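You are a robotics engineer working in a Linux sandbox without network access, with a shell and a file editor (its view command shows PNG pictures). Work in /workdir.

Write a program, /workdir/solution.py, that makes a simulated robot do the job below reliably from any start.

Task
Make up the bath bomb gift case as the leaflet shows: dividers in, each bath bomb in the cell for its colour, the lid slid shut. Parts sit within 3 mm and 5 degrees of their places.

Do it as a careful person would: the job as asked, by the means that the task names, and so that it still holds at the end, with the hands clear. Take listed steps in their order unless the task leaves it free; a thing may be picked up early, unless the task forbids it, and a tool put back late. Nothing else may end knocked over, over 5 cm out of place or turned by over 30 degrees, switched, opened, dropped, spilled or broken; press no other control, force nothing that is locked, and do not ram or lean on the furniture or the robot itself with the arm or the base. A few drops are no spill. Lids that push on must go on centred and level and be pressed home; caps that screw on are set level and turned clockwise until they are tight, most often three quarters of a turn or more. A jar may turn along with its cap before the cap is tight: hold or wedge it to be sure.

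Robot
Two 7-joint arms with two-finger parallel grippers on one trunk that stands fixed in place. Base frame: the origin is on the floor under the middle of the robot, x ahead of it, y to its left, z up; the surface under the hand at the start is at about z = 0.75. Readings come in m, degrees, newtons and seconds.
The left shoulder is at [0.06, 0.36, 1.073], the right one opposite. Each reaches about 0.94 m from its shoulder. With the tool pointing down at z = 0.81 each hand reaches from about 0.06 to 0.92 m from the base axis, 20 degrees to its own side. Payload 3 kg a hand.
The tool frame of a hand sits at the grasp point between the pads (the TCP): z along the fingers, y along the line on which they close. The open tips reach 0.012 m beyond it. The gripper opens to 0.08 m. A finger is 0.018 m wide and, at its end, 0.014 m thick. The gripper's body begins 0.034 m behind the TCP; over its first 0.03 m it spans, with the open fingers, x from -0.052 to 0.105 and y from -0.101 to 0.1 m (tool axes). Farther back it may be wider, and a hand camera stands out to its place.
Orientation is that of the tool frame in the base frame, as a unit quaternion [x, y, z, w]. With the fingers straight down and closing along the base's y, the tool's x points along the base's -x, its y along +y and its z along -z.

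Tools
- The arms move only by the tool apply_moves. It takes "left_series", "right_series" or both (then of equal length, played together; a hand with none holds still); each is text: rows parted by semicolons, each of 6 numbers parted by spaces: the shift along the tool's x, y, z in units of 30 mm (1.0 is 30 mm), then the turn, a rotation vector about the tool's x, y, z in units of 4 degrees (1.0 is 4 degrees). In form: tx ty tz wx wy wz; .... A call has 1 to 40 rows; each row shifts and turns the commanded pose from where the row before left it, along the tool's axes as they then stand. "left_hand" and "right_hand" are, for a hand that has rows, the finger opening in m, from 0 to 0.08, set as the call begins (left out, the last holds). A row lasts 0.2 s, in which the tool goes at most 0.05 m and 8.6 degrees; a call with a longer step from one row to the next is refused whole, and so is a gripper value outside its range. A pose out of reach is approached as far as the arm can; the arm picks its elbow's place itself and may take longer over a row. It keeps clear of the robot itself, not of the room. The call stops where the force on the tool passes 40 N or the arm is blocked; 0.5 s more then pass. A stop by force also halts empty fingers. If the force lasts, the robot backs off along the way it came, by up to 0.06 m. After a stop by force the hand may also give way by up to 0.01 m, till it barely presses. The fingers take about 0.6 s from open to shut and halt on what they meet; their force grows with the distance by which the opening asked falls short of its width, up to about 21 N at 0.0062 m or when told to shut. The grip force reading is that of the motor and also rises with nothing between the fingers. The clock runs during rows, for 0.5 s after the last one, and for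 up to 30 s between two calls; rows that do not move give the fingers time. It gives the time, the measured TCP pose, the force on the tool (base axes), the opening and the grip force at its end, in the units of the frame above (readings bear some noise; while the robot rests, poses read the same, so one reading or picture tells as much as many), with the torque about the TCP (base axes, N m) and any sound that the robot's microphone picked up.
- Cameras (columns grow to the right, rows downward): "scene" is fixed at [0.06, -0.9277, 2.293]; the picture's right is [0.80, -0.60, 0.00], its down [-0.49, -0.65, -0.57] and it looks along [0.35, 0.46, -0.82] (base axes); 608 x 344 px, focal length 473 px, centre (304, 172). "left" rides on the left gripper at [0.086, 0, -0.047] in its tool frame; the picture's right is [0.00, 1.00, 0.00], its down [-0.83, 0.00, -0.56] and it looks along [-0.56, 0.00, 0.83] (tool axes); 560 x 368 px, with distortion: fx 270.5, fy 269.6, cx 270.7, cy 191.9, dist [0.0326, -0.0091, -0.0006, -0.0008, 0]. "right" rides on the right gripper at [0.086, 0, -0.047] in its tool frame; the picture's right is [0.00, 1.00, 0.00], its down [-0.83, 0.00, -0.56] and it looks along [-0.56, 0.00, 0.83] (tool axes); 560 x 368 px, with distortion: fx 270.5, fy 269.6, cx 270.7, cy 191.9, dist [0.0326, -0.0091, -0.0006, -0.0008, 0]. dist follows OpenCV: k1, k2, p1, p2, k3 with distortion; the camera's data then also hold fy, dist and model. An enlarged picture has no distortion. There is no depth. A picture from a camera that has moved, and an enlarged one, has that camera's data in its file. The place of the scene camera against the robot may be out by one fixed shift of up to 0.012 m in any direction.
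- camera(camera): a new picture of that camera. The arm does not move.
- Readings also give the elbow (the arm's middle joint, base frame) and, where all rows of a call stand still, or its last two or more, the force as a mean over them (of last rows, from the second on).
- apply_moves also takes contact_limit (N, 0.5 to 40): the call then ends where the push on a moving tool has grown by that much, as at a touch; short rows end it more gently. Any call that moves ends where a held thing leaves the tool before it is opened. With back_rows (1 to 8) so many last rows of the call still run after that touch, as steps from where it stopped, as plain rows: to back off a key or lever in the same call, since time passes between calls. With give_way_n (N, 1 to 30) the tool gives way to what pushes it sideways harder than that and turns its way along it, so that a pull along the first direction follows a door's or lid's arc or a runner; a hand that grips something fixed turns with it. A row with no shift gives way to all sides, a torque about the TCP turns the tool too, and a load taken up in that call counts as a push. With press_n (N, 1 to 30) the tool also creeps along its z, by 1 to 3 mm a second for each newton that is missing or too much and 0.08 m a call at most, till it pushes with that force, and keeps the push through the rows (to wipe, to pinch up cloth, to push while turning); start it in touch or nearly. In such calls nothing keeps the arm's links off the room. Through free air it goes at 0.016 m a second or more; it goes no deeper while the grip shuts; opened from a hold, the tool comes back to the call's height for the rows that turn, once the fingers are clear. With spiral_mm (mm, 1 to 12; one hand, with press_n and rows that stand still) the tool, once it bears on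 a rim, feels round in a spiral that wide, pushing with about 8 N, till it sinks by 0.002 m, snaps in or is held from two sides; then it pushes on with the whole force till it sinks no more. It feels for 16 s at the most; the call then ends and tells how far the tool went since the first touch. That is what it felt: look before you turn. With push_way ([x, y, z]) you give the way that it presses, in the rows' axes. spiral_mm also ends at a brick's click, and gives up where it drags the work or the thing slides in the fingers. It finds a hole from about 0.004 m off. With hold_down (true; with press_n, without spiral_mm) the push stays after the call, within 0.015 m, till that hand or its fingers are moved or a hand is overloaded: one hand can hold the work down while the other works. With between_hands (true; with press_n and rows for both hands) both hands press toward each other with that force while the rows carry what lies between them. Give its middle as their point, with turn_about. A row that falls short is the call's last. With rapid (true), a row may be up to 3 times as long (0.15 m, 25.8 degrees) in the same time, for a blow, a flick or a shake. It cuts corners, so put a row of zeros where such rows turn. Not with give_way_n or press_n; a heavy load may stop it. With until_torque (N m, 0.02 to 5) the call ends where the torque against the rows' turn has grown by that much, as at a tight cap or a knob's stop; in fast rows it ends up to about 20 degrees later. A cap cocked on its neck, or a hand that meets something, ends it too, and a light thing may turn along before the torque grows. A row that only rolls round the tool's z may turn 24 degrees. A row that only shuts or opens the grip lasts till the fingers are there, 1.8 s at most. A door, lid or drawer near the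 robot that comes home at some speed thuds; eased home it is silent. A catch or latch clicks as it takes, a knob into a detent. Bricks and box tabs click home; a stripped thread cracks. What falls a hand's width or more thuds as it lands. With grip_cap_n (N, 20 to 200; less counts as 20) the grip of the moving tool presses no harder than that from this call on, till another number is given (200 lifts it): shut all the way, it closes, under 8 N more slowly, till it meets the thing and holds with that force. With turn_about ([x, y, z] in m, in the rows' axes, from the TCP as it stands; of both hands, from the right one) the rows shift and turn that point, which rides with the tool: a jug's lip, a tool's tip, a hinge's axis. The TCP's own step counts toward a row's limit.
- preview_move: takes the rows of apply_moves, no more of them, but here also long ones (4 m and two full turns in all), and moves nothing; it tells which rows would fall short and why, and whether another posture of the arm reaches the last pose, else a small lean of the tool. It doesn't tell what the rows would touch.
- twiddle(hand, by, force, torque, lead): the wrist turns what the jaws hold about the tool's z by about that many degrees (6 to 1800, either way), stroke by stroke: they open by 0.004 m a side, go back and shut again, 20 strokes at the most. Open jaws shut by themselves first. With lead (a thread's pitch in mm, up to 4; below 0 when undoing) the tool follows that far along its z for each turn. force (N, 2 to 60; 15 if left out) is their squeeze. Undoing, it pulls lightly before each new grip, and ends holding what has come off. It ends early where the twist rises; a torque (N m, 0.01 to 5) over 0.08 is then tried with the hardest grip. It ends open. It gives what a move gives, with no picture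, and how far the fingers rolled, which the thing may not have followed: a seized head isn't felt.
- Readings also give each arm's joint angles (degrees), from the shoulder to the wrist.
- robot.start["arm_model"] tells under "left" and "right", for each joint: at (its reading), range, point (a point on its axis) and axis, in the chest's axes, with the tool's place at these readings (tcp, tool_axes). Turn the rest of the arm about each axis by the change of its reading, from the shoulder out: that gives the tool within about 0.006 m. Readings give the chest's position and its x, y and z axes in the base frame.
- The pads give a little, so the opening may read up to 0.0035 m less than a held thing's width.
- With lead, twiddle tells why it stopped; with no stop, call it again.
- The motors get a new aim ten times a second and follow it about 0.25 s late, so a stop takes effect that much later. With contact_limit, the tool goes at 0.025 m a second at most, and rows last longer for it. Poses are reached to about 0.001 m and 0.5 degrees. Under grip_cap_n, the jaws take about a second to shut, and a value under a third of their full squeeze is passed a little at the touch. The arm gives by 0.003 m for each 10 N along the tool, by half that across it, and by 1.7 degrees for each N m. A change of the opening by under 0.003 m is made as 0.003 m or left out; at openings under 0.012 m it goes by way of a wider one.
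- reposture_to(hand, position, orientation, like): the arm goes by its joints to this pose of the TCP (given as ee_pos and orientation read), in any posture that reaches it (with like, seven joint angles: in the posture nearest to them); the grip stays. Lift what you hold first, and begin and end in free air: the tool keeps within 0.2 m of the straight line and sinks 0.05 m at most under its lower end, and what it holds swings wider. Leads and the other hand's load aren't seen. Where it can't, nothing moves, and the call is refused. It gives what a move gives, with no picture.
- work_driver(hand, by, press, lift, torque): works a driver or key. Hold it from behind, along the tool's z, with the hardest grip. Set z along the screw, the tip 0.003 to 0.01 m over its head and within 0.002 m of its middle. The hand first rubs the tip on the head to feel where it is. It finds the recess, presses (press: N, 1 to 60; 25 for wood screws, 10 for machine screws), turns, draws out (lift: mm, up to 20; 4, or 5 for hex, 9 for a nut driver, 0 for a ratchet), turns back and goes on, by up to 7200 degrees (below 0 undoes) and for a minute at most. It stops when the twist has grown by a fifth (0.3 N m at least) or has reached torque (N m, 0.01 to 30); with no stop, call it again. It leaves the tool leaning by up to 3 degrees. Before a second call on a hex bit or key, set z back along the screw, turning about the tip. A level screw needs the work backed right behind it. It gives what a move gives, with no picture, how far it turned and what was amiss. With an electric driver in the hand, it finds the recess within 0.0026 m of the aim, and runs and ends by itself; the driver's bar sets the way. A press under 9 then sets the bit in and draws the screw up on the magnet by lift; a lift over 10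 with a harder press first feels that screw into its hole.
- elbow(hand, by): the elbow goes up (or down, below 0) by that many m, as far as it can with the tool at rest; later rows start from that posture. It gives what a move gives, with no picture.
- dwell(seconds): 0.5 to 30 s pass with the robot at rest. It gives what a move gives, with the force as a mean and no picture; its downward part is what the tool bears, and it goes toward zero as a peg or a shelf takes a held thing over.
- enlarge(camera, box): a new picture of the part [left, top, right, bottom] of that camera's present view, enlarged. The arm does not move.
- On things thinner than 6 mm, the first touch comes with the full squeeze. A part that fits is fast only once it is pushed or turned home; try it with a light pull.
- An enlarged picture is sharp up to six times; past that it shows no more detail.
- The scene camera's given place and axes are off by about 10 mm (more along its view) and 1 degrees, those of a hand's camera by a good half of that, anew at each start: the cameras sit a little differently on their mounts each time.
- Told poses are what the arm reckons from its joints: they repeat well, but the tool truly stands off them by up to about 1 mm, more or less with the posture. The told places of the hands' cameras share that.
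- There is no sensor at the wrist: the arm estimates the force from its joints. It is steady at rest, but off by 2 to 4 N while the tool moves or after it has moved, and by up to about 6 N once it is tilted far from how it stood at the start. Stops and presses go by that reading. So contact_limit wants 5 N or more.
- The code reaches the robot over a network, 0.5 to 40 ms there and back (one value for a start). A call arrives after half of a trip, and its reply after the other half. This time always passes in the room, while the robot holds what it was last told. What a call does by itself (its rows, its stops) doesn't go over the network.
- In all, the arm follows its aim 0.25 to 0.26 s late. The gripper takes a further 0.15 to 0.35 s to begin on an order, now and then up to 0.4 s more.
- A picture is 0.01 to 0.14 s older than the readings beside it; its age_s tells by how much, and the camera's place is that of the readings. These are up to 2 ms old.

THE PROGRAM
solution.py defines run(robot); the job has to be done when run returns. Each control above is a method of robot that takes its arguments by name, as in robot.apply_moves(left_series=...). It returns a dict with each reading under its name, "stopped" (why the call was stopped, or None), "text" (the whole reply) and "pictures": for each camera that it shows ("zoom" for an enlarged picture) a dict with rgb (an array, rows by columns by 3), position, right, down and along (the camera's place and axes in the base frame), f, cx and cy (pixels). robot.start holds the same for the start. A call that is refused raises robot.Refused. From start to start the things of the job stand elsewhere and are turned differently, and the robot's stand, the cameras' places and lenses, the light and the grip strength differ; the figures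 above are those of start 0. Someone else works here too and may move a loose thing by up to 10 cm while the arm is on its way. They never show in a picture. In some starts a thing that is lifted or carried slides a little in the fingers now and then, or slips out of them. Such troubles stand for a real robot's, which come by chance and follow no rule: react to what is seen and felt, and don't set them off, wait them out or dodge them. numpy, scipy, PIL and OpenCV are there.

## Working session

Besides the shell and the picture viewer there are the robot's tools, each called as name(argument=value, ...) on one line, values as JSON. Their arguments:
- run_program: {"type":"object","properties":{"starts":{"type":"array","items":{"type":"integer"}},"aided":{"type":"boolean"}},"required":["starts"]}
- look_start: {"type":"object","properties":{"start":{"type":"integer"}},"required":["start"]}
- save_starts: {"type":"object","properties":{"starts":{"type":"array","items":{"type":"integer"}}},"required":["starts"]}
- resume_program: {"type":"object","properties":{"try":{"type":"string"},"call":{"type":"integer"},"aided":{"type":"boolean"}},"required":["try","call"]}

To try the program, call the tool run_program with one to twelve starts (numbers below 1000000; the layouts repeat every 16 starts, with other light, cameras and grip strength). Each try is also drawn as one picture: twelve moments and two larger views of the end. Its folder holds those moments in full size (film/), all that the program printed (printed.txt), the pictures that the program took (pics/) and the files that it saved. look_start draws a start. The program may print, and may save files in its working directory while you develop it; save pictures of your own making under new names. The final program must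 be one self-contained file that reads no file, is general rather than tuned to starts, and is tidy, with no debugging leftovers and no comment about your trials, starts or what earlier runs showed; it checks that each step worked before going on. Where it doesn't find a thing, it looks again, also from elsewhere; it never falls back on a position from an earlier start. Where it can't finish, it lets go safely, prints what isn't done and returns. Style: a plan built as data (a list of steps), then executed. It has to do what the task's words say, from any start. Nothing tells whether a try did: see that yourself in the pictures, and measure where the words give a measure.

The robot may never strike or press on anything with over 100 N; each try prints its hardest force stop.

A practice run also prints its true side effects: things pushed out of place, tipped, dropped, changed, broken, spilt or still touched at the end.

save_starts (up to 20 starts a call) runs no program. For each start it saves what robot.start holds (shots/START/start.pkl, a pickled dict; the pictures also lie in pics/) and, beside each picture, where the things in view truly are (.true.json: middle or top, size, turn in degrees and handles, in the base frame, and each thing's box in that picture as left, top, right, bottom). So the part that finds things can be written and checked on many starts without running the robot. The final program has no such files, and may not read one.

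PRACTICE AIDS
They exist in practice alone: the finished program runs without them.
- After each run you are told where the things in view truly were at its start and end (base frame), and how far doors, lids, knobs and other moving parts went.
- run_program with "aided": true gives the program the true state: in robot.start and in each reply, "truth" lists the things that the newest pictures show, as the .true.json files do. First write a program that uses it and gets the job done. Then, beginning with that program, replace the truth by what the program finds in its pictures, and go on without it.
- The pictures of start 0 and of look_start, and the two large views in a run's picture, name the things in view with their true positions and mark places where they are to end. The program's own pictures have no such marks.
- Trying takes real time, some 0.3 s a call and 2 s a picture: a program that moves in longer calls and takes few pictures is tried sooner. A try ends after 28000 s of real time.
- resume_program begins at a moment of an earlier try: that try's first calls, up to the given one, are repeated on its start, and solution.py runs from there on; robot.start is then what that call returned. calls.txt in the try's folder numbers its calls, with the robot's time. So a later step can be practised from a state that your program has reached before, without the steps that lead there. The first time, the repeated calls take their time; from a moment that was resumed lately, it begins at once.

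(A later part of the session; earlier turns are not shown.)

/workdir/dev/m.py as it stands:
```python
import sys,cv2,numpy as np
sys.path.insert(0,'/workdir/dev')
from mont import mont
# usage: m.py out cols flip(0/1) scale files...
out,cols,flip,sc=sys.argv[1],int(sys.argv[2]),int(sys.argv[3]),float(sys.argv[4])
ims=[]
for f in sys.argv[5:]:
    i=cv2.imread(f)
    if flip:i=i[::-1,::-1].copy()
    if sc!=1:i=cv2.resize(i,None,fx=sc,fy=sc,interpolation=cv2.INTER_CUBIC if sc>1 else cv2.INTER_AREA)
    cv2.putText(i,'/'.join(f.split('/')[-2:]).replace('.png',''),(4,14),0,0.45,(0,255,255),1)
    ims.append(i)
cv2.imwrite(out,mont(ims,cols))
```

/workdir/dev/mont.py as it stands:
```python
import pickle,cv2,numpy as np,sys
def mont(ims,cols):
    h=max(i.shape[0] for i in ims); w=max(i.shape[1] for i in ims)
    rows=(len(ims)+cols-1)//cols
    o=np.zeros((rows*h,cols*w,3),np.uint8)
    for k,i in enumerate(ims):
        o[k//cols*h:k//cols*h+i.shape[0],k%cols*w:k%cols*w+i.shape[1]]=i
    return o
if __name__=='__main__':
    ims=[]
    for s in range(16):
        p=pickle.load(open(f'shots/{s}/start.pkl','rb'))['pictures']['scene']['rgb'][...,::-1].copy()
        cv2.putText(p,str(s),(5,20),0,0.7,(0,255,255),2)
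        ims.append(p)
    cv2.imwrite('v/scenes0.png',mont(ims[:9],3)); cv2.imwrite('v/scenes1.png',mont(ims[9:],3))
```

```bash
cd /workdir; R=$(ls -d runs/*|tail -1); cat $R/printed.txt | cut -c1-600;  python3 dev/m.py v/a.png 3 1 1 $R/{pinch,above,around,held,dragged,bomb16}.png
```

```text
go right [ 0.45 -0.4   1.05] err [ 0.2 -0.2  0. ] [ 0.11 -0.11  0.  ] F [-0.4, 1.0, 0.3] open 0.08 0.0 t 1.6
go left [0.7009 0.1842 0.877 ] err [-0.5  1.5  0.4] [-0.01  0.23 -0.04] F [-1.1, -0.9, 2.0] open 0.0302 0.0 t 3.3
go left [0.7009 0.1842 0.797 ] err [ 0.3 -1.1  0.1] [-0.1  -0.23  0.  ] F [-2.0, 0.2, 1.3] open 0.0302 0.0 t 4.4
grip left 0 0.0107 23.9 [-3.7, 0.3, 2.1]
go left [0.6409 0.1642 0.797 ] err [ 0.5  0.3 -0.1] [-0.11 -0.12  0.23] F [0.1, -0.3, 0.8] open 0.0107 24.3 t 8.4
go left [0.5759 0.1442 0.797 ] err [-0.1 -0.5  0. ] [-0.    0.    0.24] F [-1.5, 0.5, 0.7] open 0.0107 24.2 t 10.7
grip left 0.03 0.0298 0.1 [-1.8, 0.1, 0.4]
go left [0.5759 0.1442 0.897 ] err [-1.3 -0.   0. ] [-0.1  -0.24 -0.12] F [0.0, 0.5, 0.8] open 0.0298 0.1 t 13.6
go left [0.7877 0.371  0.866 ] err [ 1.4 -0.6 -1.1] [ 0.24  0.08 -0.43] F [-1.4, -1.8, 0.0] open 0.0158 0.1 t 17.1
go left [0.7877 0.371  0.786 ] err [-0.2 -1.   1.5] [-0.   -0.16  0.32] F [-0.6, 0.1, 1.8] open 0.0158 0.0 t 18.0
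grip left 0 0.0034 24.1 [-1.3, -1.5, 1.3]
go left [0.7477 0.371  0.786 ] err [ 0.1 -0.3  0.4] [ 0.08 -0.08 -0.  ] F [1.9, -0.3, 1.9] open 0.0034 24.1 t 21.2
go left [0.7077 0.371  0.786 ] err [0.1 0.2 0.5] [-0.08 -0.08 -0.  ] F [1.3, -0.8, 2.2] open 0.0034 23.8 t 23.0
grip left 0.014 0.0143 0.1 [-1.0, -0.4, 0.4]
go left [0.7077 0.371  0.886 ] err [-0.5  0.  -0.1] [0. 0. 0.] F [-0.7, 0.9, 0.1] open 0.0143 0.1 t 25.6
go left [0.45 0.45 1.05] err [ 0.7  1.3 -0.4] [-0.11  0.    0.  ] F [-1.6, -1.3, 0.9] open 0.0143 0.1 t 29.1
[('wooden gift case', [0.637, 0.052, 0.781], -83.0, 0), ('long divider', [0.736, 0.351, 0.77], -92.0, 0), ('short divider', [0.792, 0.349, 0.77], -92.0, 0), ('long divider', [0.707, 0.352, 0.77], -92.0, 0), ('short divider', [0.764, 0.35, 0.77], -92.0, 0), ('sliding lid', [0.592, 0.358, 0.782], -92.0, 0), ('grey kit tray', [0.652, 0.354, 0.761], -92.0, 0)]
go right [ 0.625 -0.13   0.867] err [ 0.2 -1.7 -0.1] [ 0.17  0.19 -0.23] F [-0.9, 0.9, 0.0] open 0.0601 0.1 t 32.4
go right [ 0.625 -0.13   0.787] err [-0.1  0.5 -0.3] [0. 0. 0.] F [-0.7, 0.3, -0.4] open 0.0601 0.1 t 34.1
grip right 0 0.0439 24.3 [1.0, -1.0, 0.4]
go right [ 0.625 -0.13   0.867] err [ 0.   0.3 -1.3] [0.06 0.15 0.11] F [0.1, 0.2, -0.7] open 0.0439 24.4 t 37.3
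go right [0.5973 0.0471 0.87  ] err [-0.6 -0.1  0.1] [ 0.01 -0.11  0.45] F [-1.0, -0.2, 0.1] open 0.0439 23.5 t 39.2
go right [0.5973 0.0471 0.8005] err [0.3 0.1 0.3] [ 0.   -0.   -0.34] F [-0.1, 0.2, -0.6] open 0.0439 23.8 t 40.1
grip right 0.052 0.0519 0.1 [0.0, 0.1, -0.2]
ght_elbow: [0.285, -0.201, 1.248]
right joints allow a turn about the tool's z of: [110.0, -270.0]
chest position: [0.0001, 0.0, 1.0729]
chest axes: [[1.0, 0.0, 0.0], [0.0, 1.0, 0.0], [0.0, 0.0, 1.0]]
go right [0.5973 0.0471 0.8805] err [-0.6 -0.  -0.2] [0. 0. 0.] F [0.3, 0.9, -0.5] open 0.0519 0.1 t 42.5
  wanted [0.59729815 0.04712523 0.8005    ] {'name': 'pink bath bomb', 'centre': [0.597, 0.047, 0.777], 'size': [0.045, 0.045, 0.045], 'yaw': -123.0, 'tilt': 0, 'foot_top_z': [0.755, 0.8]}
go right [ 0.631 -0.195  0.867] err [0.9 1.2 0.6] [0.06 0.15 0.03] F [-1.0, 0.4, 0.3] open 0.0598 0.1 t 44.5
go right [ 0.631 -0.195  0.787] err [ 0.4 -1.1  0.5] [-0.04  0.11  0.15] F [-1.6, 1.2, 1.0] open 0.0598 0.0 t 45.6
grip right 0 0.0439 23.6 [-0.9, 0.1, 0.8]
go right [ 0.631 -0.195  0.867] err [-0.7  0.  -0.1] [-0.04  0.11  0.  ] F [0.0, 0.1, -1.6] open 0.0439 24.1 t 48.8
go right [0.6767 0.0569 0.87  ] err [0.5 0.5 0.4] [-0.1  -0.24  0.11] F [-1.1, 0.0, 0.5] open 0.0439 24.0 t 50.8
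go right [0.6767 0.0569 0.8145] err [ 0.7 -0.2  0.5] [0.11 0.12 0.  ] F [-0.6, 1.5, -0.4] open 0.0439 24.0 t 51.7
grip right 0.052 0.0519 0.0 [-0.1, 1.5, 0.2]
_elbow: [0.3149, -0.1957, 1.1931]
right joints allow a turn about the tool's z of: [100.0, -260.0]
chest position: [0.0001, 0.0, 1.0729]
chest axes: [[1.0, 0.0, 0.0], [0.0, 1.0, 0.0], [0.0, 0.0, 1.0]]
go right [0.6767 0.0569 0.8945] err [-1.   0.2 -0.3] [0. 0. 0.] F [-0.9, 0.3, -0.4] open 0.0519 0.0 t 54.5
  wanted [0.67670185 0.05687477 0.8145    ] {'name': 'pink bath bomb', 'centre': [0.678, 0.057, 0.777], 'size': [0.045, 0.045, 0.045], 'yaw': -123.0, 'tilt': 1, 'foot_top_z': [0.755, 0.8]}
go right [ 0.637 -0.261  0.869] err [ 0.   0.6 -0.2] [-0.27 -0.24 -0.08] F [-0.4, 0.0, 0.8] open 0.0598 0.1 t 57.6
go right [ 0.637 -0.261  0.789] err [-0.9 -0.9  0.5] [ 0.36  0.03 -0.15] F [-0.4, 1.2, -0.3] open 0.0598 0.1 t 59.3
grip right 0 0.0437 24.5 [0.1, 1.7, 0.5]
go right [ 0.637 -0.261  0.869] err [-0.4  0.5 -1.1] [0.11 0.04 0.11] F [-1.1, 0.8, 0.6] open 0.0437 23.8 t 62.5
go right [0.6834 0.0023 0.87  ] err [ 0.5 -0.1  0.1] [-0.11 -0.12  0.22] F [-0.6, 0.5, -1.0] open 0.0437 23.3 t 64.4
go right [0.6834 0.0023 0.8285] err [-0.5 -0.2  0.2] [0.11 0.01 0.  ] F [-0.4, 0.6, 0.6] open 0.0437 24.7 t 65.3
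grip right 0.052 0.0517 0.1 [-0.1, 0.6, 0.7]
t_elbow: [0.3121, -0.219, 1.2262]
right joints allow a turn about the tool's z of: [110.0, -260.0]
chest position: [0.0001, 0.0, 1.0729]
chest axes: [[1.0, 0.0, 0.0], [0.0, 1.0, 0.0], [0.0, 0.0, 1.0]]
go right [0.6834 0.0023 0.9085] err [ 0.1  0.1 -0.5] [0. 0. 0.] F [0.0, 0.3, -0.5] open 0.0517 0.1 t 68.2
  wanted [0.68340466 0.00228474 0.8285    ] {'name': 'yellow bath bomb', 'centre': [0.684, 0.003, 0.777], 'size': [0.045, 0.045, 0.045], 'yaw': -122.0, 'tilt': 0, 'foot_top_z': [0.755, 0.8]}
go right [ 0.691 -0.124  0.864] err [-0.3  0.3  0.8] [ 0.15 -0.06  0.03] F [-0.4, 0.9, 0.2] open 0.0596 0.1 t 70.0
go right [ 0.691 -0.124  0.784] err [ 0.2 -0.3  0. ] [-0.04  0.11 -0.11] F [0.3, 0.2, 1.5] open 0.0596 0.1 t 71.1
grip right 0 0.0439 24.2 [0.1, 0.3, 0.7]
go right [ 0.691 -0.124  0.864] err [ 0.1 -0.7  0.5] [0. 0. 0.] F [-0.2, 0.3, 0.7] open 0.0439 23.8 t 74.5
go right [ 0.604  -0.0075  0.87  ] err [ 0.4  1.  -0.5] [ 0.02 -0.34  0.11] F [-0.7, -0.3, 0.1] open 0.0439 24.2 t 76.3
go right [ 0.604  -0.0075  0.8235] err [-0.4 -0.   0.1] [-0.    0.    0.11] F [-0.5, 0.2, 1.2] open 0.0439 23.6 t 77.2
grip right 0.052 0.0519 0.1 [-0.4, -0.7, 0.9]
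ht_elbow: [0.2751, -0.224, 1.278]
right joints allow a turn about the tool's z of: [120.0, -270.0]
chest position: [0.0001, 0.0, 1.0729]
chest axes: [[1.0, 0.0, 0.0], [0.0, 1.0, 0.0], [0.0, 0.0, 1.0]]
go right [ 0.604  -0.0075  0.9035] err [ 0.7 -0.3  0.7] [0.11 0.01 0.11] F [-0.1, 0.6, 0.0] open 0.0519 0.0 t 80.1
  wanted [ 0.60400097 -0.00746481  0.8235    ] {'name': 'blue bath bomb', 'centre': [0.605, -0.007, 0.777], 'size': [0.045, 0.045, 0.045], 'yaw': -123.0, 'tilt': 0, 'foot_top_z': [0.755, 0.8]}
go right [ 0.45 -0.4   1.05] err [ 0.7  0.8 -0.2] [ 0.01 -0.11  0.  ] F [-0.8, 1.0, -0.1] open 0.0519 0.1 t 83.0
```

View /workdir/v/a.png

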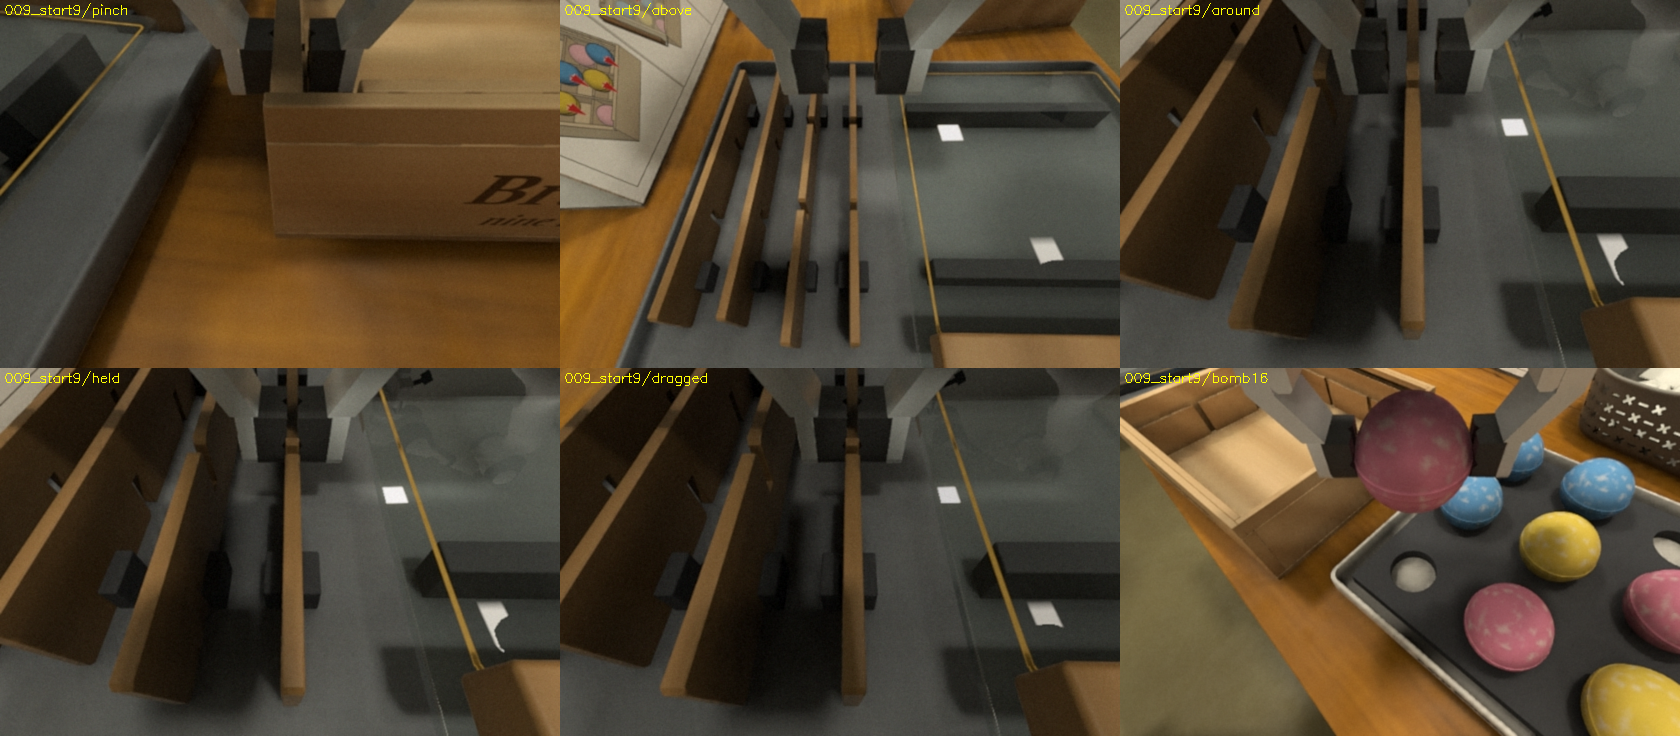

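```bash
cd /workdir && ls -la . dev runs shots | head -120 && cat dev/lib0.py
```

```text
.:
total 40
drwxr-xr-x  8 agent agent 4096 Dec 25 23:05 .
drwxr-xr-x 22 root  root  4096 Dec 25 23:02 ..
drwxr-xr-x  2 agent agent 4096 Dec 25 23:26 dev
drwxr-xr-x  2 agent agent 4096 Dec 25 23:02 pics
drwxr-xr-x  9 agent agent 4096 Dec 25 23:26 runs
drwxr-xr-x 25 agent agent 4096 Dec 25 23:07 shots
-rw-r--r--  1 agent agent 5168 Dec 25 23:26 solution.py
drwxr-xr-x  3 agent agent 4096 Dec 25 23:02 start0
drwxr-xr-x  2 agent agent 4096 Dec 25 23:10 v

dev:
total 76
drwxr-xr-x 2 agent agent 4096 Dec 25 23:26 .
drwxr-xr-x 8 agent agent 4096 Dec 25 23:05 ..
-rw-r--r-- 1 agent agent 1708 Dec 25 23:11 ba.py
-rw-r--r-- 1 agent agent 1335 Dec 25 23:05 ex1.py
-rw-r--r-- 1 agent agent 2364 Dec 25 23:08 ex2.py
-rw-r--r-- 1 agent agent 1470 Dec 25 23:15 ex3.py
-rw-r--r-- 1 agent agent 1006 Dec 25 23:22 ex4.py
-rw-r--r-- 1 agent agent 2099 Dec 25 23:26 ex5.py
-rw-r--r-- 1 agent agent  658 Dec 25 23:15 kin.py
-rw-r--r-- 1 agent agent 3069 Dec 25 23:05 lib0.py
-rw-r--r-- 1 agent agent  545 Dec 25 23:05 m.py
-rw-r--r-- 1 agent agent 6582 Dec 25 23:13 met.py
-rw-r--r-- 1 agent agent 1287 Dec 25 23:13 met1.pkl
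-rw-r--r-- 1 agent agent 1499 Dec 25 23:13 met1.py
-rw-r--r-- 1 agent agent 3368 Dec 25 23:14 met2.py
-rw-r--r-- 1 agent agent  650 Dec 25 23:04 mont.py
-rw-r--r-- 1 agent agent  902 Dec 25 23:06 t1.py
-rw-r--r-- 1 agent agent 1363 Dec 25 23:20 t2.py

runs:
total 36
drwxr-xr-x 9 agent agent 4096 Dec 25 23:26 .
drwxr-xr-x 8 agent agent 4096 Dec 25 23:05 ..
drwxr-xr-x 4 agent agent 4096 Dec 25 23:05 002_start2
drwxr-xr-x 3 agent agent 4096 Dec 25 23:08 004_start10
drwxr-xr-x 4 agent agent 4096 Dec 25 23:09 005_start13
drwxr-xr-x 4 agent agent 4096 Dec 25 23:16 006_start13
drwxr-xr-x 4 agent agent 4096 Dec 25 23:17 007_start13
drwxr-xr-x 4 agent agent 4096 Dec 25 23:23 008_start13
drwxr-xr-x 4 agent agent 4096 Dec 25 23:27 009_start9

shots:
total 100
drwxr-xr-x 25 agent agent 4096 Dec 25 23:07 .
drwxr-xr-x  8 agent agent 4096 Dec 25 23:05 ..
drwxr-xr-x  3 agent agent 4096 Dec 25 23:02 0
drwxr-xr-x  3 agent agent 4096 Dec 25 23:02 1
drwxr-xr-x  3 agent agent 4096 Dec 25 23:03 10
drwxr-xr-x  3 agent agent 4096 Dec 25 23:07 1010
drwxr-xr-x  3 agent agent 4096 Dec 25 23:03 11
drwxr-xr-x  3 agent agent 4096 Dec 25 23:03 12
drwxr-xr-x  3 agent agent 4096 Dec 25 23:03 13
drwxr-xr-x  3 agent agent 4096 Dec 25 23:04 14
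drwxr-xr-x  3 agent agent 4096 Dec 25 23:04 15
drwxr-xr-x  3 agent agent 4096 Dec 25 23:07 16
drwxr-xr-x  3 agent agent 4096 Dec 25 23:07 18
drwxr-xr-x  3 agent agent 4096 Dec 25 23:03 2
drwxr-xr-x  3 agent agent 4096 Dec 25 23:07 24
drwxr-xr-x  3 agent agent 4096 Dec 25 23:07 26
drwxr-xr-x  3 agent agent 4096 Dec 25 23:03 3
drwxr-xr-x  3 agent agent 4096 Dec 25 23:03 4
drwxr-xr-x  3 agent agent 4096 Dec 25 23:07 42
drwxr-xr-x  3 agent agent 4096 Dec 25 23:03 5
drwxr-xr-x  3 agent agent 4096 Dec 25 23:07 500003
drwxr-xr-x  3 agent agent 4096 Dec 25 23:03 6
drwxr-xr-x  3 agent agent 4096 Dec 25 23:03 7
drwxr-xr-x  3 agent agent 4096 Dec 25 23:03 8
drwxr-xr-x  3 agent agent 4096 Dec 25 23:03 9
import numpy as np, cv2, pickle
from scipy.spatial.transform import Rotation as Rot
DOWN=np.diag([-1.,1.,-1.])
def rz(a): return Rot.from_euler('z',a,degrees=True).as_matrix()
def ry(a): return Rot.from_euler('y',a,degrees=True).as_matrix()
def rx(a): return Rot.from_euler('x',a,degrees=True).as_matrix()
class Bot:
    def __init__(s,robot):
        s.r=robot; s.last=robot.start; s.n=0
    def pose(s,h):
        return np.array(s.last[h+'_ee_pos']),Rot.from_quat(s.last[h+'_orientation']).as_matrix()
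    def rows(s,p0,R0,p1,R1,step=0.04,ang=7):
        w=Rot.from_matrix(R0.T@R1).as_rotvec(degrees=True)
        n=int(max(1,np.ceil(np.linalg.norm(p1-p0)/step),np.ceil(np.linalg.norm(w)/ang)))
        out=[];R=R0
        for k in range(n):
            t=R.T@(p1-p0)/n
            out.append(list(t/0.03)+list(w/n/4)); R=R@Rot.from_rotvec(w/n,degrees=True).as_matrix()
        return out
    def send(s,h,rows,grip=None,**kw):
        while rows:
            a={h+'_series':';'.join(' '.join('%.5f'%v for v in r) for r in rows[:40])}
            if grip is not None:a[h+'_hand']=grip
            s.last=s.r.apply_moves(**a,**kw); rows=rows[40:]
            if s.last['stopped']: print('STOP',s.last['stopped']); break
        return s.last
    def go(s,h,p,R=None,grip=None,step=0.04,**kw):
        p0,R0=s.pose(h)
        if R is None:R=R0
        r=s.send(h,s.rows(p0,R0,np.array(p,float),R,step),grip,**kw)
        p2,R2=s.pose(h)
        print('go',h,np.round(p,4),'err',np.round((p2-p)*1000,1),np.round(Rot.from_matrix(R2@R.T).as_rotvec(degrees=True),2),'F',r[h+'_wrist_force'],'open',r[h+'_opening'],r[h+'_grasp_force'],'t',r['t'])
        return r
    def grip(s,h,w,n=4,**kw):
        r=s.send(h,[[0]*6]*n,w,**kw); print('grip',h,w,r[h+'_opening'],r[h+'_grasp_force'],r[h+'_wrist_force']); return r
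    def keep(s,name,pic,r):
        cv2.imwrite(name+'.png',pic['rgb'][...,::-1])
        pickle.dump(dict(pic=pic,reply={k:v for k,v in r.items() if k!='pictures'}),open(name+'.pkl','wb'))
    def shot(s,c,name):
        r=s.r.camera(camera=c); s.keep(name,r['pictures'][c],r); return r['pictures'][c]
    def zoom(s,c,box,name):
        r=s.r.enlarge(camera=c,box=[int(b) for b in box]); s.keep(name,r['pictures']['zoom'],r); return r['pictures']['zoom']
    def campose(s,target,dist,yaw=0,pitch=34):
        # pitch: camera axis from straight down, toward +x (yawed)
        R=rz(yaw)@ry(-(pitch-34.2))@DOWN
        al=R@np.array([-0.5622,0,0.827])
        c=np.array(target)-dist*al
        return c-R@np.array([0.086,0,-0.047]),R
def project(pic,P):
    P=np.atleast_2d(P)-pic['position']
    z=P@pic['along'];x=P@pic['right']/z;y=P@pic['down']/z
    if 'dist' in pic:
        k1,k2,p1,p2,k3=pic['dist'];r2=x*x+y*y;g=1+k1*r2+k2*r2*r2+k3*r2**3
        x,y=x*g+2*p1*x*y+p2*(r2+2*x*x),y*g+p1*(r2+2*y*y)+2*p2*x*y
    return np.c_[pic['f']*x+pic['cx'],pic.get('fy',pic['f'])*y+pic['cy']]
def boxof(pic,P,m=5):
    u=project(pic,P);h,w=pic['rgb'].shape[:2]
    return [max(0,u[:,0].min()-m),max(0,u[:,1].min()-m),min(w,u[:,0].max()+m),min(h,u[:,1].max()+m)]
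```

```bash
cd /workdir && cat dev/met.py && cat dev/ba.py && cat dev/kin.py && cat dev/m.py && cat dev/ex5.py
```

```text
import sys; sys.path.insert(0,'/workdir/dev')
from ba import *
from scipy.ndimage import map_coordinates, gaussian_filter1d
def proj(pic,cal,P,dv=None):
    R,c=camRT(pic,cal)
    if dv is not None: c=c+dv[:3]; R=Rot.from_rotvec(dv[3:]).as_matrix()@R
    Q=(P-c)@R
    return np.c_[pic['f']*Q[:,0]/Q[:,2]+pic['cx']-.5,pic['f']*Q[:,1]/Q[:,2]+pic['cy']-.5]
def hidden(c,P,boxes):
    d=P-c; out=np.zeros(len(P),bool); L=np.linalg.norm(d,axis=1)
    for lo,hi in boxes:
        lo=np.array(lo)+0.25;hi=np.array(hi)-0.25
        with np.errstate(all='ignore'):
            a=(lo-c)/d;b=(hi-c)/d
        t0=np.minimum(a,b).max(1);t1=np.maximum(a,b).min(1)
        out|=(t0<t1)&(t0<1)&(t1>0)
    return out
G0=dict(hx=94,hy=103,ix=86,iy=95,rx=90,ry=99,lipx=86,lipy=83,lipz=58,ledge=52,top=63,lx=83,ly=92,lz=35,floor=5,sx=28,sy=31,sw=5.5,cy=0,iy2=95)
def case(g):
    g=type('G',(),g); B=[];E=[]
    B.append(((-g.hx,-g.hy,0),(g.hx,g.hy,g.floor)))
    def bx(x0,x1,y0,y1,z0,z1): B.append(((min(x0,x1),min(y0,y1),z0),(max(x0,x1),max(y0,y1),z1)))
    for s in(1,-1):
        bx(s*g.ix,s*g.hx,-g.hy,g.hy,0,g.ledge); bx(s*g.rx,s*g.hx,-g.hy,g.hy,0,g.top); bx(s*g.lipx,s*g.hx,-g.hy,g.lipy,g.lipz,g.top)
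        bx(-g.hx,g.hx,s*g.iy,s*g.hy,0,g.ledge)
        for a,b in((-g.iy,-g.sy-g.sw/2),(-g.sy+g.sw/2,g.sy-g.sw/2),(g.sy+g.sw/2,g.iy)):
            bx(s*g.lx,s*g.hx,a,b,0,g.lz); E.append(('liner',(s*g.lx,a+3,g.lz),(s*g.lx,b-3,g.lz)));E.append(('floor',(s*g.lx,a+5,g.floor),(s*g.lx,b-5,g.floor)))
        for a,b in((-g.ix,-g.sx-g.sw/2),(-g.sx+g.sw/2,g.sx-g.sw/2),(g.sx+g.sw/2,g.ix)):
            bx(a,b,s*g.ly,s*g.hy,0,g.lz); E.append(('liner',(a+3,s*g.ly,g.lz),(b-3,s*g.ly,g.lz)));E.append(('floor',(a+5,s*g.ly,g.floor),(b-5,s*g.ly,g.floor)))
        for t in(1,-1):
            for w in(1,-1):
                E.append(('slot',(s*g.lx,t*g.sy+w*g.sw/2,g.floor+2),(s*g.lx,t*g.sy+w*g.sw/2,g.lz-2)))
                E.append(('slot',(t*g.sx+w*g.sw/2,s*g.ly,g.floor+2),(t*g.sx+w*g.sw/2,s*g.ly,g.lz-2)))
            E.append(('vert',(s*g.hx,t*g.hy,3),(s*g.hx,t*g.hy,g.ledge)))
        E.append(('outer',(s*g.hx,-g.hy+2,g.top),(s*g.hx,g.hy-2,g.top)))
        E.append(('lip',(s*g.lipx,-g.ry+2,g.top),(s*g.lipx,g.lipy-2,g.top)))
        E.append(('lipb',(s*g.lipx,-g.ry+2,g.lipz),(s*g.lipx,g.lipy-2,g.lipz)))
        E.append(('lipe',(s*g.lipx,g.lipy,g.lipz+1),(s*g.lipx,g.lipy,g.top-1)))
        E.append(('lipe',(s*(g.lipx+1),g.lipy,g.top),(s*(g.rx-1),g.lipy,g.top)))
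        E.append(('rail',(s*g.rx,g.lipy+2,g.top),(s*g.rx,g.hy-2,g.top)))
        E.append(('railb',(s*g.rx,g.hy,g.ledge+1),(s*g.rx,g.hy,g.top-1)))
        E.append(('ledge',(s*g.ix,-g.iy+2,g.ledge),(s*g.ix,g.iy-2,g.ledge)))
        E.append(('wall',(-g.ix+2,s*g.iy,g.ledge),(g.ix-2,s*g.iy,g.ledge)))
    bx(-g.hx,g.hx,-g.hy,-g.ry,0,g.top)
    E.append(('wallo',(-g.ix,g.hy,g.ledge),(g.ix,g.hy,g.ledge)))
    E.append(('outer',(-g.hx+2,-g.hy,g.top),(g.hx-2,-g.hy,g.top)))
    E.append(('end',(-g.lipx+2,-g.ry,g.top),(g.lipx-2,-g.ry,g.top)))
    return B,E
def toworld(pose,P): return (np.array(P)*1e-3)@rz(pose[3]).T+pose[:3]
def toobj(pose,P): return (P-pose[:3])@rz(pose[3])*1e3
def samples(E,step=2.0):
    I=[];T=[]
    for k,(n,a,b) in enumerate(E):
        m=max(2,int(np.linalg.norm(np.subtract(a,b))/step)); I+=[k]*m;T+=list((np.arange(m)+.5)/m)
    return np.array(I),np.array(T)
def pts(E,I,T):
    A=np.array([e[1] for e in E],float)[I];B=np.array([e[2] for e in E],float)[I]
    return A+(B-A)*T[:,None],(B-A)/np.linalg.norm(B-A,axis=1)[:,None]
def measure(pic,cal,dv,pose,B,E,I,T,rmm):
    P,Tn=pts(E,I,T); R,c=camRT(pic,cal); co=toobj(pose,c)
    W=toworld(pose,P); u=proj(pic,cal,W,dv); t=proj(pic,cal,toworld(pose,P+Tn),dv)-u
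    tl=np.linalg.norm(t,axis=1); t/=tl[:,None]; n=np.c_[-t[:,1],t[:,0]]
    sc=pic['f']/np.median(np.linalg.norm(P-co,axis=1)) # px/mm
    r=max(2.5,rmm*sc)
    ok=~hidden(co,P,B)&(u>r+3).all(1)&(u[:,0]<556-r)&(u[:,1]<365-r)&(tl>0.3*sc)
    k=np.where(ok)[0]
    img=cv2.GaussianBlur(np.log(pic['rgb'].astype(np.float32)@np.array([.1,.4,.5],np.float32)+15),(0,0),max(0.8,sc*0.22))
    s=np.arange(-r,r+.01,0.25); a=np.linspace(-1,1,5)*sc*0.7
    X=u[k,None,None]+s[None,:,None,None]*n[k,None,None]+a[None,None,:,None]*t[k,None,None]
    prof=map_coordinates(img,[X[...,1],X[...,0]],order=3,mode='nearest').mean(2)
    g=np.abs(np.gradient(prof,axis=1))*4*max(1,sc*0.3)
    j=g.argmax(1); good=(j>0)&(j<len(s)-1)&(g.max(1)>0.03)
    k=k[good]
    return k,u[k]+s[j[good],None]*n[k],n[k],sc
def draw(pic,cal,dv,pose,B,E,S=1):
    I,T=samples(E,0.5);P,_=pts(E,I,T);R,c=camRT(pic,cal)
    u=proj(pic,cal,toworld(pose,P),dv)[~hidden(toobj(pose,c),P,B)]
    im=pic['rgb'][...,::-1].copy()
    for x,y in np.round(u).astype(int):
        if 0<=x<560 and 0<=y<369: im[y,x]=(255,255,0)
    return im
def fit(pics,model,G,free,pose,cal,radii,freepose=(0,1,2,3),freecal=True,dvs=None,per=True):
    names=sorted({k.split('_')[0] for k in pics}); dvs=dvs or {n:np.zeros(6) for n in names}
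    for rmm,fr in radii:
        B,E=model(G); I,T=samples(E)
        M={k:measure(p,cal,dvs[k.split('_')[0]],pose,B,E,I,T,rmm) for k,p in pics.items()}
        fr=free if fr else []
        def un(x):
            g=dict(G); g.update({n:G[n]+x[10+i] for i,n in enumerate(fr)})
            d={n:x[10+len(fr)+6*i:16+len(fr)+6*i]*1e-3 for i,n in enumerate(names)} if per else dvs
            return pose+x[:4]*[1e-3,1e-3,1e-3,1]*np.isin(range(4),freepose),cal+x[4:10]*1e-3*freecal,g,d
        def res(x,split=False):
            po,ca,g,d=un(x); P,_=pts(model(g)[1],I,T); W=toworld(po,P); out=[]
            for k,(i,uv,n,sc) in M.items():
                out.append(((proj(pics[k],ca,W[i],d[k.split('_')[0]])-uv)*n).sum(1)/sc)
            if split:return out
            return np.r_[np.concatenate(out),x[:10]*1e-3,x[10:10+len(fr)]*0.03,x[10+len(fr):]*0.3]
        x=least_squares(res,np.zeros(10+len(fr)+6*len(names)*per),loss='cauchy',f_scale=max(0.15,rmm/5),max_nfev=12).x
        r=np.concatenate(res(x,True)); pose,cal,G,dvs=un(x)
        print(rmm,len(r),'mad',np.median(abs(r)).round(3),np.round(pose,5),np.round(cal*1e3,2))
    print({k:round(float(G[k]),2) for k in free})
    return G,pose,cal,dvs
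if __name__=='__main__':
    D=load('005_start13','c*_z*'); pics={k:v['pic'] for k,v in D.items()}
    pose=np.array([0.59,0.109,0.75,1.]);cal=np.zeros(6)
    Eo=lambda g:(case(g)[0],[e for e in case(g)[1] if e[0] in('outer','vert','wallo')])
    from mont import mont
    B,E=case(G0)
    cv2.imwrite('v/a.png',mont([draw(pics[k],cal,None,pose,B,E)[::-1,::-1] for k in pics if k.endswith('z0')][:6],3))
import sys,glob; sys.path.insert(0,'/workdir/dev')
from lib0 import *
from scipy.optimize import least_squares
def load(run,pat='*'):
    return {f.split('/')[-1][:-4]:pickle.load(open(f,'rb')) for f in sorted(glob.glob(f'/workdir/runs/{run}/{pat}.pkl'))}
def norm(pic,uv):
    K=np.array([[pic['f'],0,pic['cx']],[0,pic.get('fy',pic['f']),pic['cy']],[0,0,1]])
    return cv2.undistortPoints(np.array(uv,float).reshape(-1,1,2),K,np.array(pic.get('dist',np.zeros(5)))).reshape(-1,2)
def camRT(pic,cal=np.zeros(6)):
    R=np.c_[pic['right'],pic['down'],pic['along']]; U,_,V=np.linalg.svd(R); R=U@V
    return R@Rot.from_rotvec(cal[3:]).as_matrix(), pic['position']+R@cal[:3]
if __name__=='__main__':
    D=load('005_start13')
    # relation of zoom and plain picture: pixel conventions
    for a in ['c0','c1','l0','d0']:
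        p=D[a]['pic']
        for k in (0,1,2):
            z=D[f'{a}_z{k}']['pic']
            h,w=z['rgb'].shape[:2]
            U,V=np.meshgrid(np.arange(w),np.arange(h))
            d=np.c_[(U.ravel()-z['cx'])/z['f'],(V.ravel()-z['cy'])/z['f'],np.ones(U.size)]
            P=p['position']+d@np.array([p['right'],p['down'],p['along']])
            uv=project(p,P).reshape(h,w,2).astype(np.float32)
            g=cv2.remap(p['rgb'][...,1].astype(np.float32),uv[...,0],uv[...,1],cv2.INTER_CUBIC)
            s=z['f']/p['f']
            t=cv2.GaussianBlur(z['rgb'][...,1].astype(np.float32),(0,0),s*0.6)
            M=np.eye(2,3,dtype=np.float32)
            cc,M=cv2.findTransformECC(t,g,M,cv2.MOTION_TRANSLATION)
            print(a,k,round(s,2),z['rgb'].shape,np.round(M[:,2],2),'expected if centre at .5:',round(-0.5*s+0.5,2),np.round((z['position']-p['position'])*1e3,2),round(cc,3))
import numpy as np,pickle,sys
sys.path.insert(0,'/workdir/dev')
from lib0 import *
AM=pickle.load(open('/workdir/shots/0/start.pkl','rb'))['arm_model']
def fk(h,q):
    m=AM[h];R=np.eye(3);t=np.zeros(3);J=[]
    for a,p,q0,qq in zip(m['axis'],m['point'],m['at'],q):
        a=np.array(a)/np.linalg.norm(a);p=np.array(p)
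        J.append((R@a,R@p+t))
        r=Rot.from_rotvec(a*np.radians(qq-q0)).as_matrix(); t=t+R@(p-r@p); R=R@r
    return R@m['tcp']+t+[0,0,1.073],R@np.array(m['tool_axes']).T,J
def span(h,p,R):
    S=np.array([0.06,0.36 if h=='left' else -0.36,1.073]);z=R[:,2]
    d=p-0.207*z-S; a=d@z
    return np.hypot(np.linalg.norm(d-a*z)-0.088,a)
import sys,cv2,numpy as np
sys.path.insert(0,'/workdir/dev')
from mont import mont
# usage: m.py out cols flip(0/1) scale files...
out,cols,flip,sc=sys.argv[1],int(sys.argv[2]),int(sys.argv[3]),float(sys.argv[4])
ims=[]
for f in sys.argv[5:]:
    i=cv2.imread(f)
    if flip:i=i[::-1,::-1].copy()
    if sc!=1:i=cv2.resize(i,None,fx=sc,fy=sc,interpolation=cv2.INTER_CUBIC if sc>1 else cv2.INTER_AREA)
    cv2.putText(i,'/'.join(f.split('/')[-2:]).replace('.png',''),(4,14),0,0.45,(0,255,255),1)
    ims.append(i)
cv2.imwrite(out,mont(ims,cols))
def run(robot):
    b=Bot(robot)
    def truth(name):
        return [t for t in b.r.camera(camera='scene')['truth'] if name in t['name']]
    T=robot.start['truth']
    c=[t for t in T if 'case' in t['name']][0]; a=c['yaw']+90; C=np.array(c['centre']);C[2]=0.75
    b.go('right',[0.45,-0.4,1.05])
    g=C+rz(a)@[-0.05,0.099,0.047]
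    b.go('left',g+[0,0,0.08],rz(a)@DOWN,0.03); b.go('left',g); b.grip('left',0,5)
    b.shot('left','pinch')
    b.go('left',g+[-0.06,-0.02,0],step=0.008); b.go('left',g+[-0.125,-0.04,0],step=0.008); b.grip('left',0.03); b.go('left',g+[-0.125,-0.04,0.1])
    d=min([t for t in T if 'long' in t['name']],key=lambda t:t['centre'][0]); a=d['yaw']+90
    g=np.array(d['centre'])+rz(a)@[0,0.02,0.016]
    b.go('left',g+[0,0,0.08],rz(a-90)@DOWN,0.016); b.shot('left','above');b.go('left',g); b.shot('left','around');b.grip('left',0,5); b.shot('left','held')
    b.go('left',g+[-0.04,0,0],step=0.008); b.go('left',g+[-0.08,0,0],step=0.008);b.shot('left','dragged')
    b.grip('left',0.014); b.go('left',g+[-0.08,0,0.1]); b.go('left',[0.45,0.45,1.05],DOWN)
    T=b.r.camera(camera='scene')['truth']; print([(t['name'],t['centre'],t['yaw'],t['tilt']) for t in T if 'bomb' not in t['name']])
    c=[t for t in T if 'case' in t['name']][0]; a=c['yaw']+90; C=np.array(c['centre']);C[2]=0.75
    B=sorted([t for t in T if 'bomb' in t['name']],key=lambda t:t['centre'][0])
    for t,(x,y,h,off) in zip(B,[(-0.04,0.0,0.016,0.007),(0.04,0.0,0.03,0.007),(0.04,-0.055,0.042,0.009),(-0.04,-0.055,0.042,0.004)]):
        g=np.array(t['centre'])+[0,0,off]
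        b.go('right',g+[0,0,0.08],rz(45)@DOWN,0.06); b.go('right',g); b.grip('right',0,6); b.go('right',g+[0,0,0.08]); b.shot('right','bomb%d'%(h*1000))
        g=C+rz(a)@[x,y,0.0275+h+off]
        b.go('right',[g[0],g[1],0.87],rz(a)@DOWN); b.go('right',g); r=b.grip('right',0.052); print(r['text'][-200:]); b.go('right',g+[0,0,0.08])
        T=b.r.camera(camera='right')['truth']; q=min(T,key=lambda t:np.linalg.norm(np.array(t['centre'])-g) if 'bomb' in t['name'] else 9); print('  wanted',g,q)
    b.go('right',[0.45,-0.4,1.05])
```

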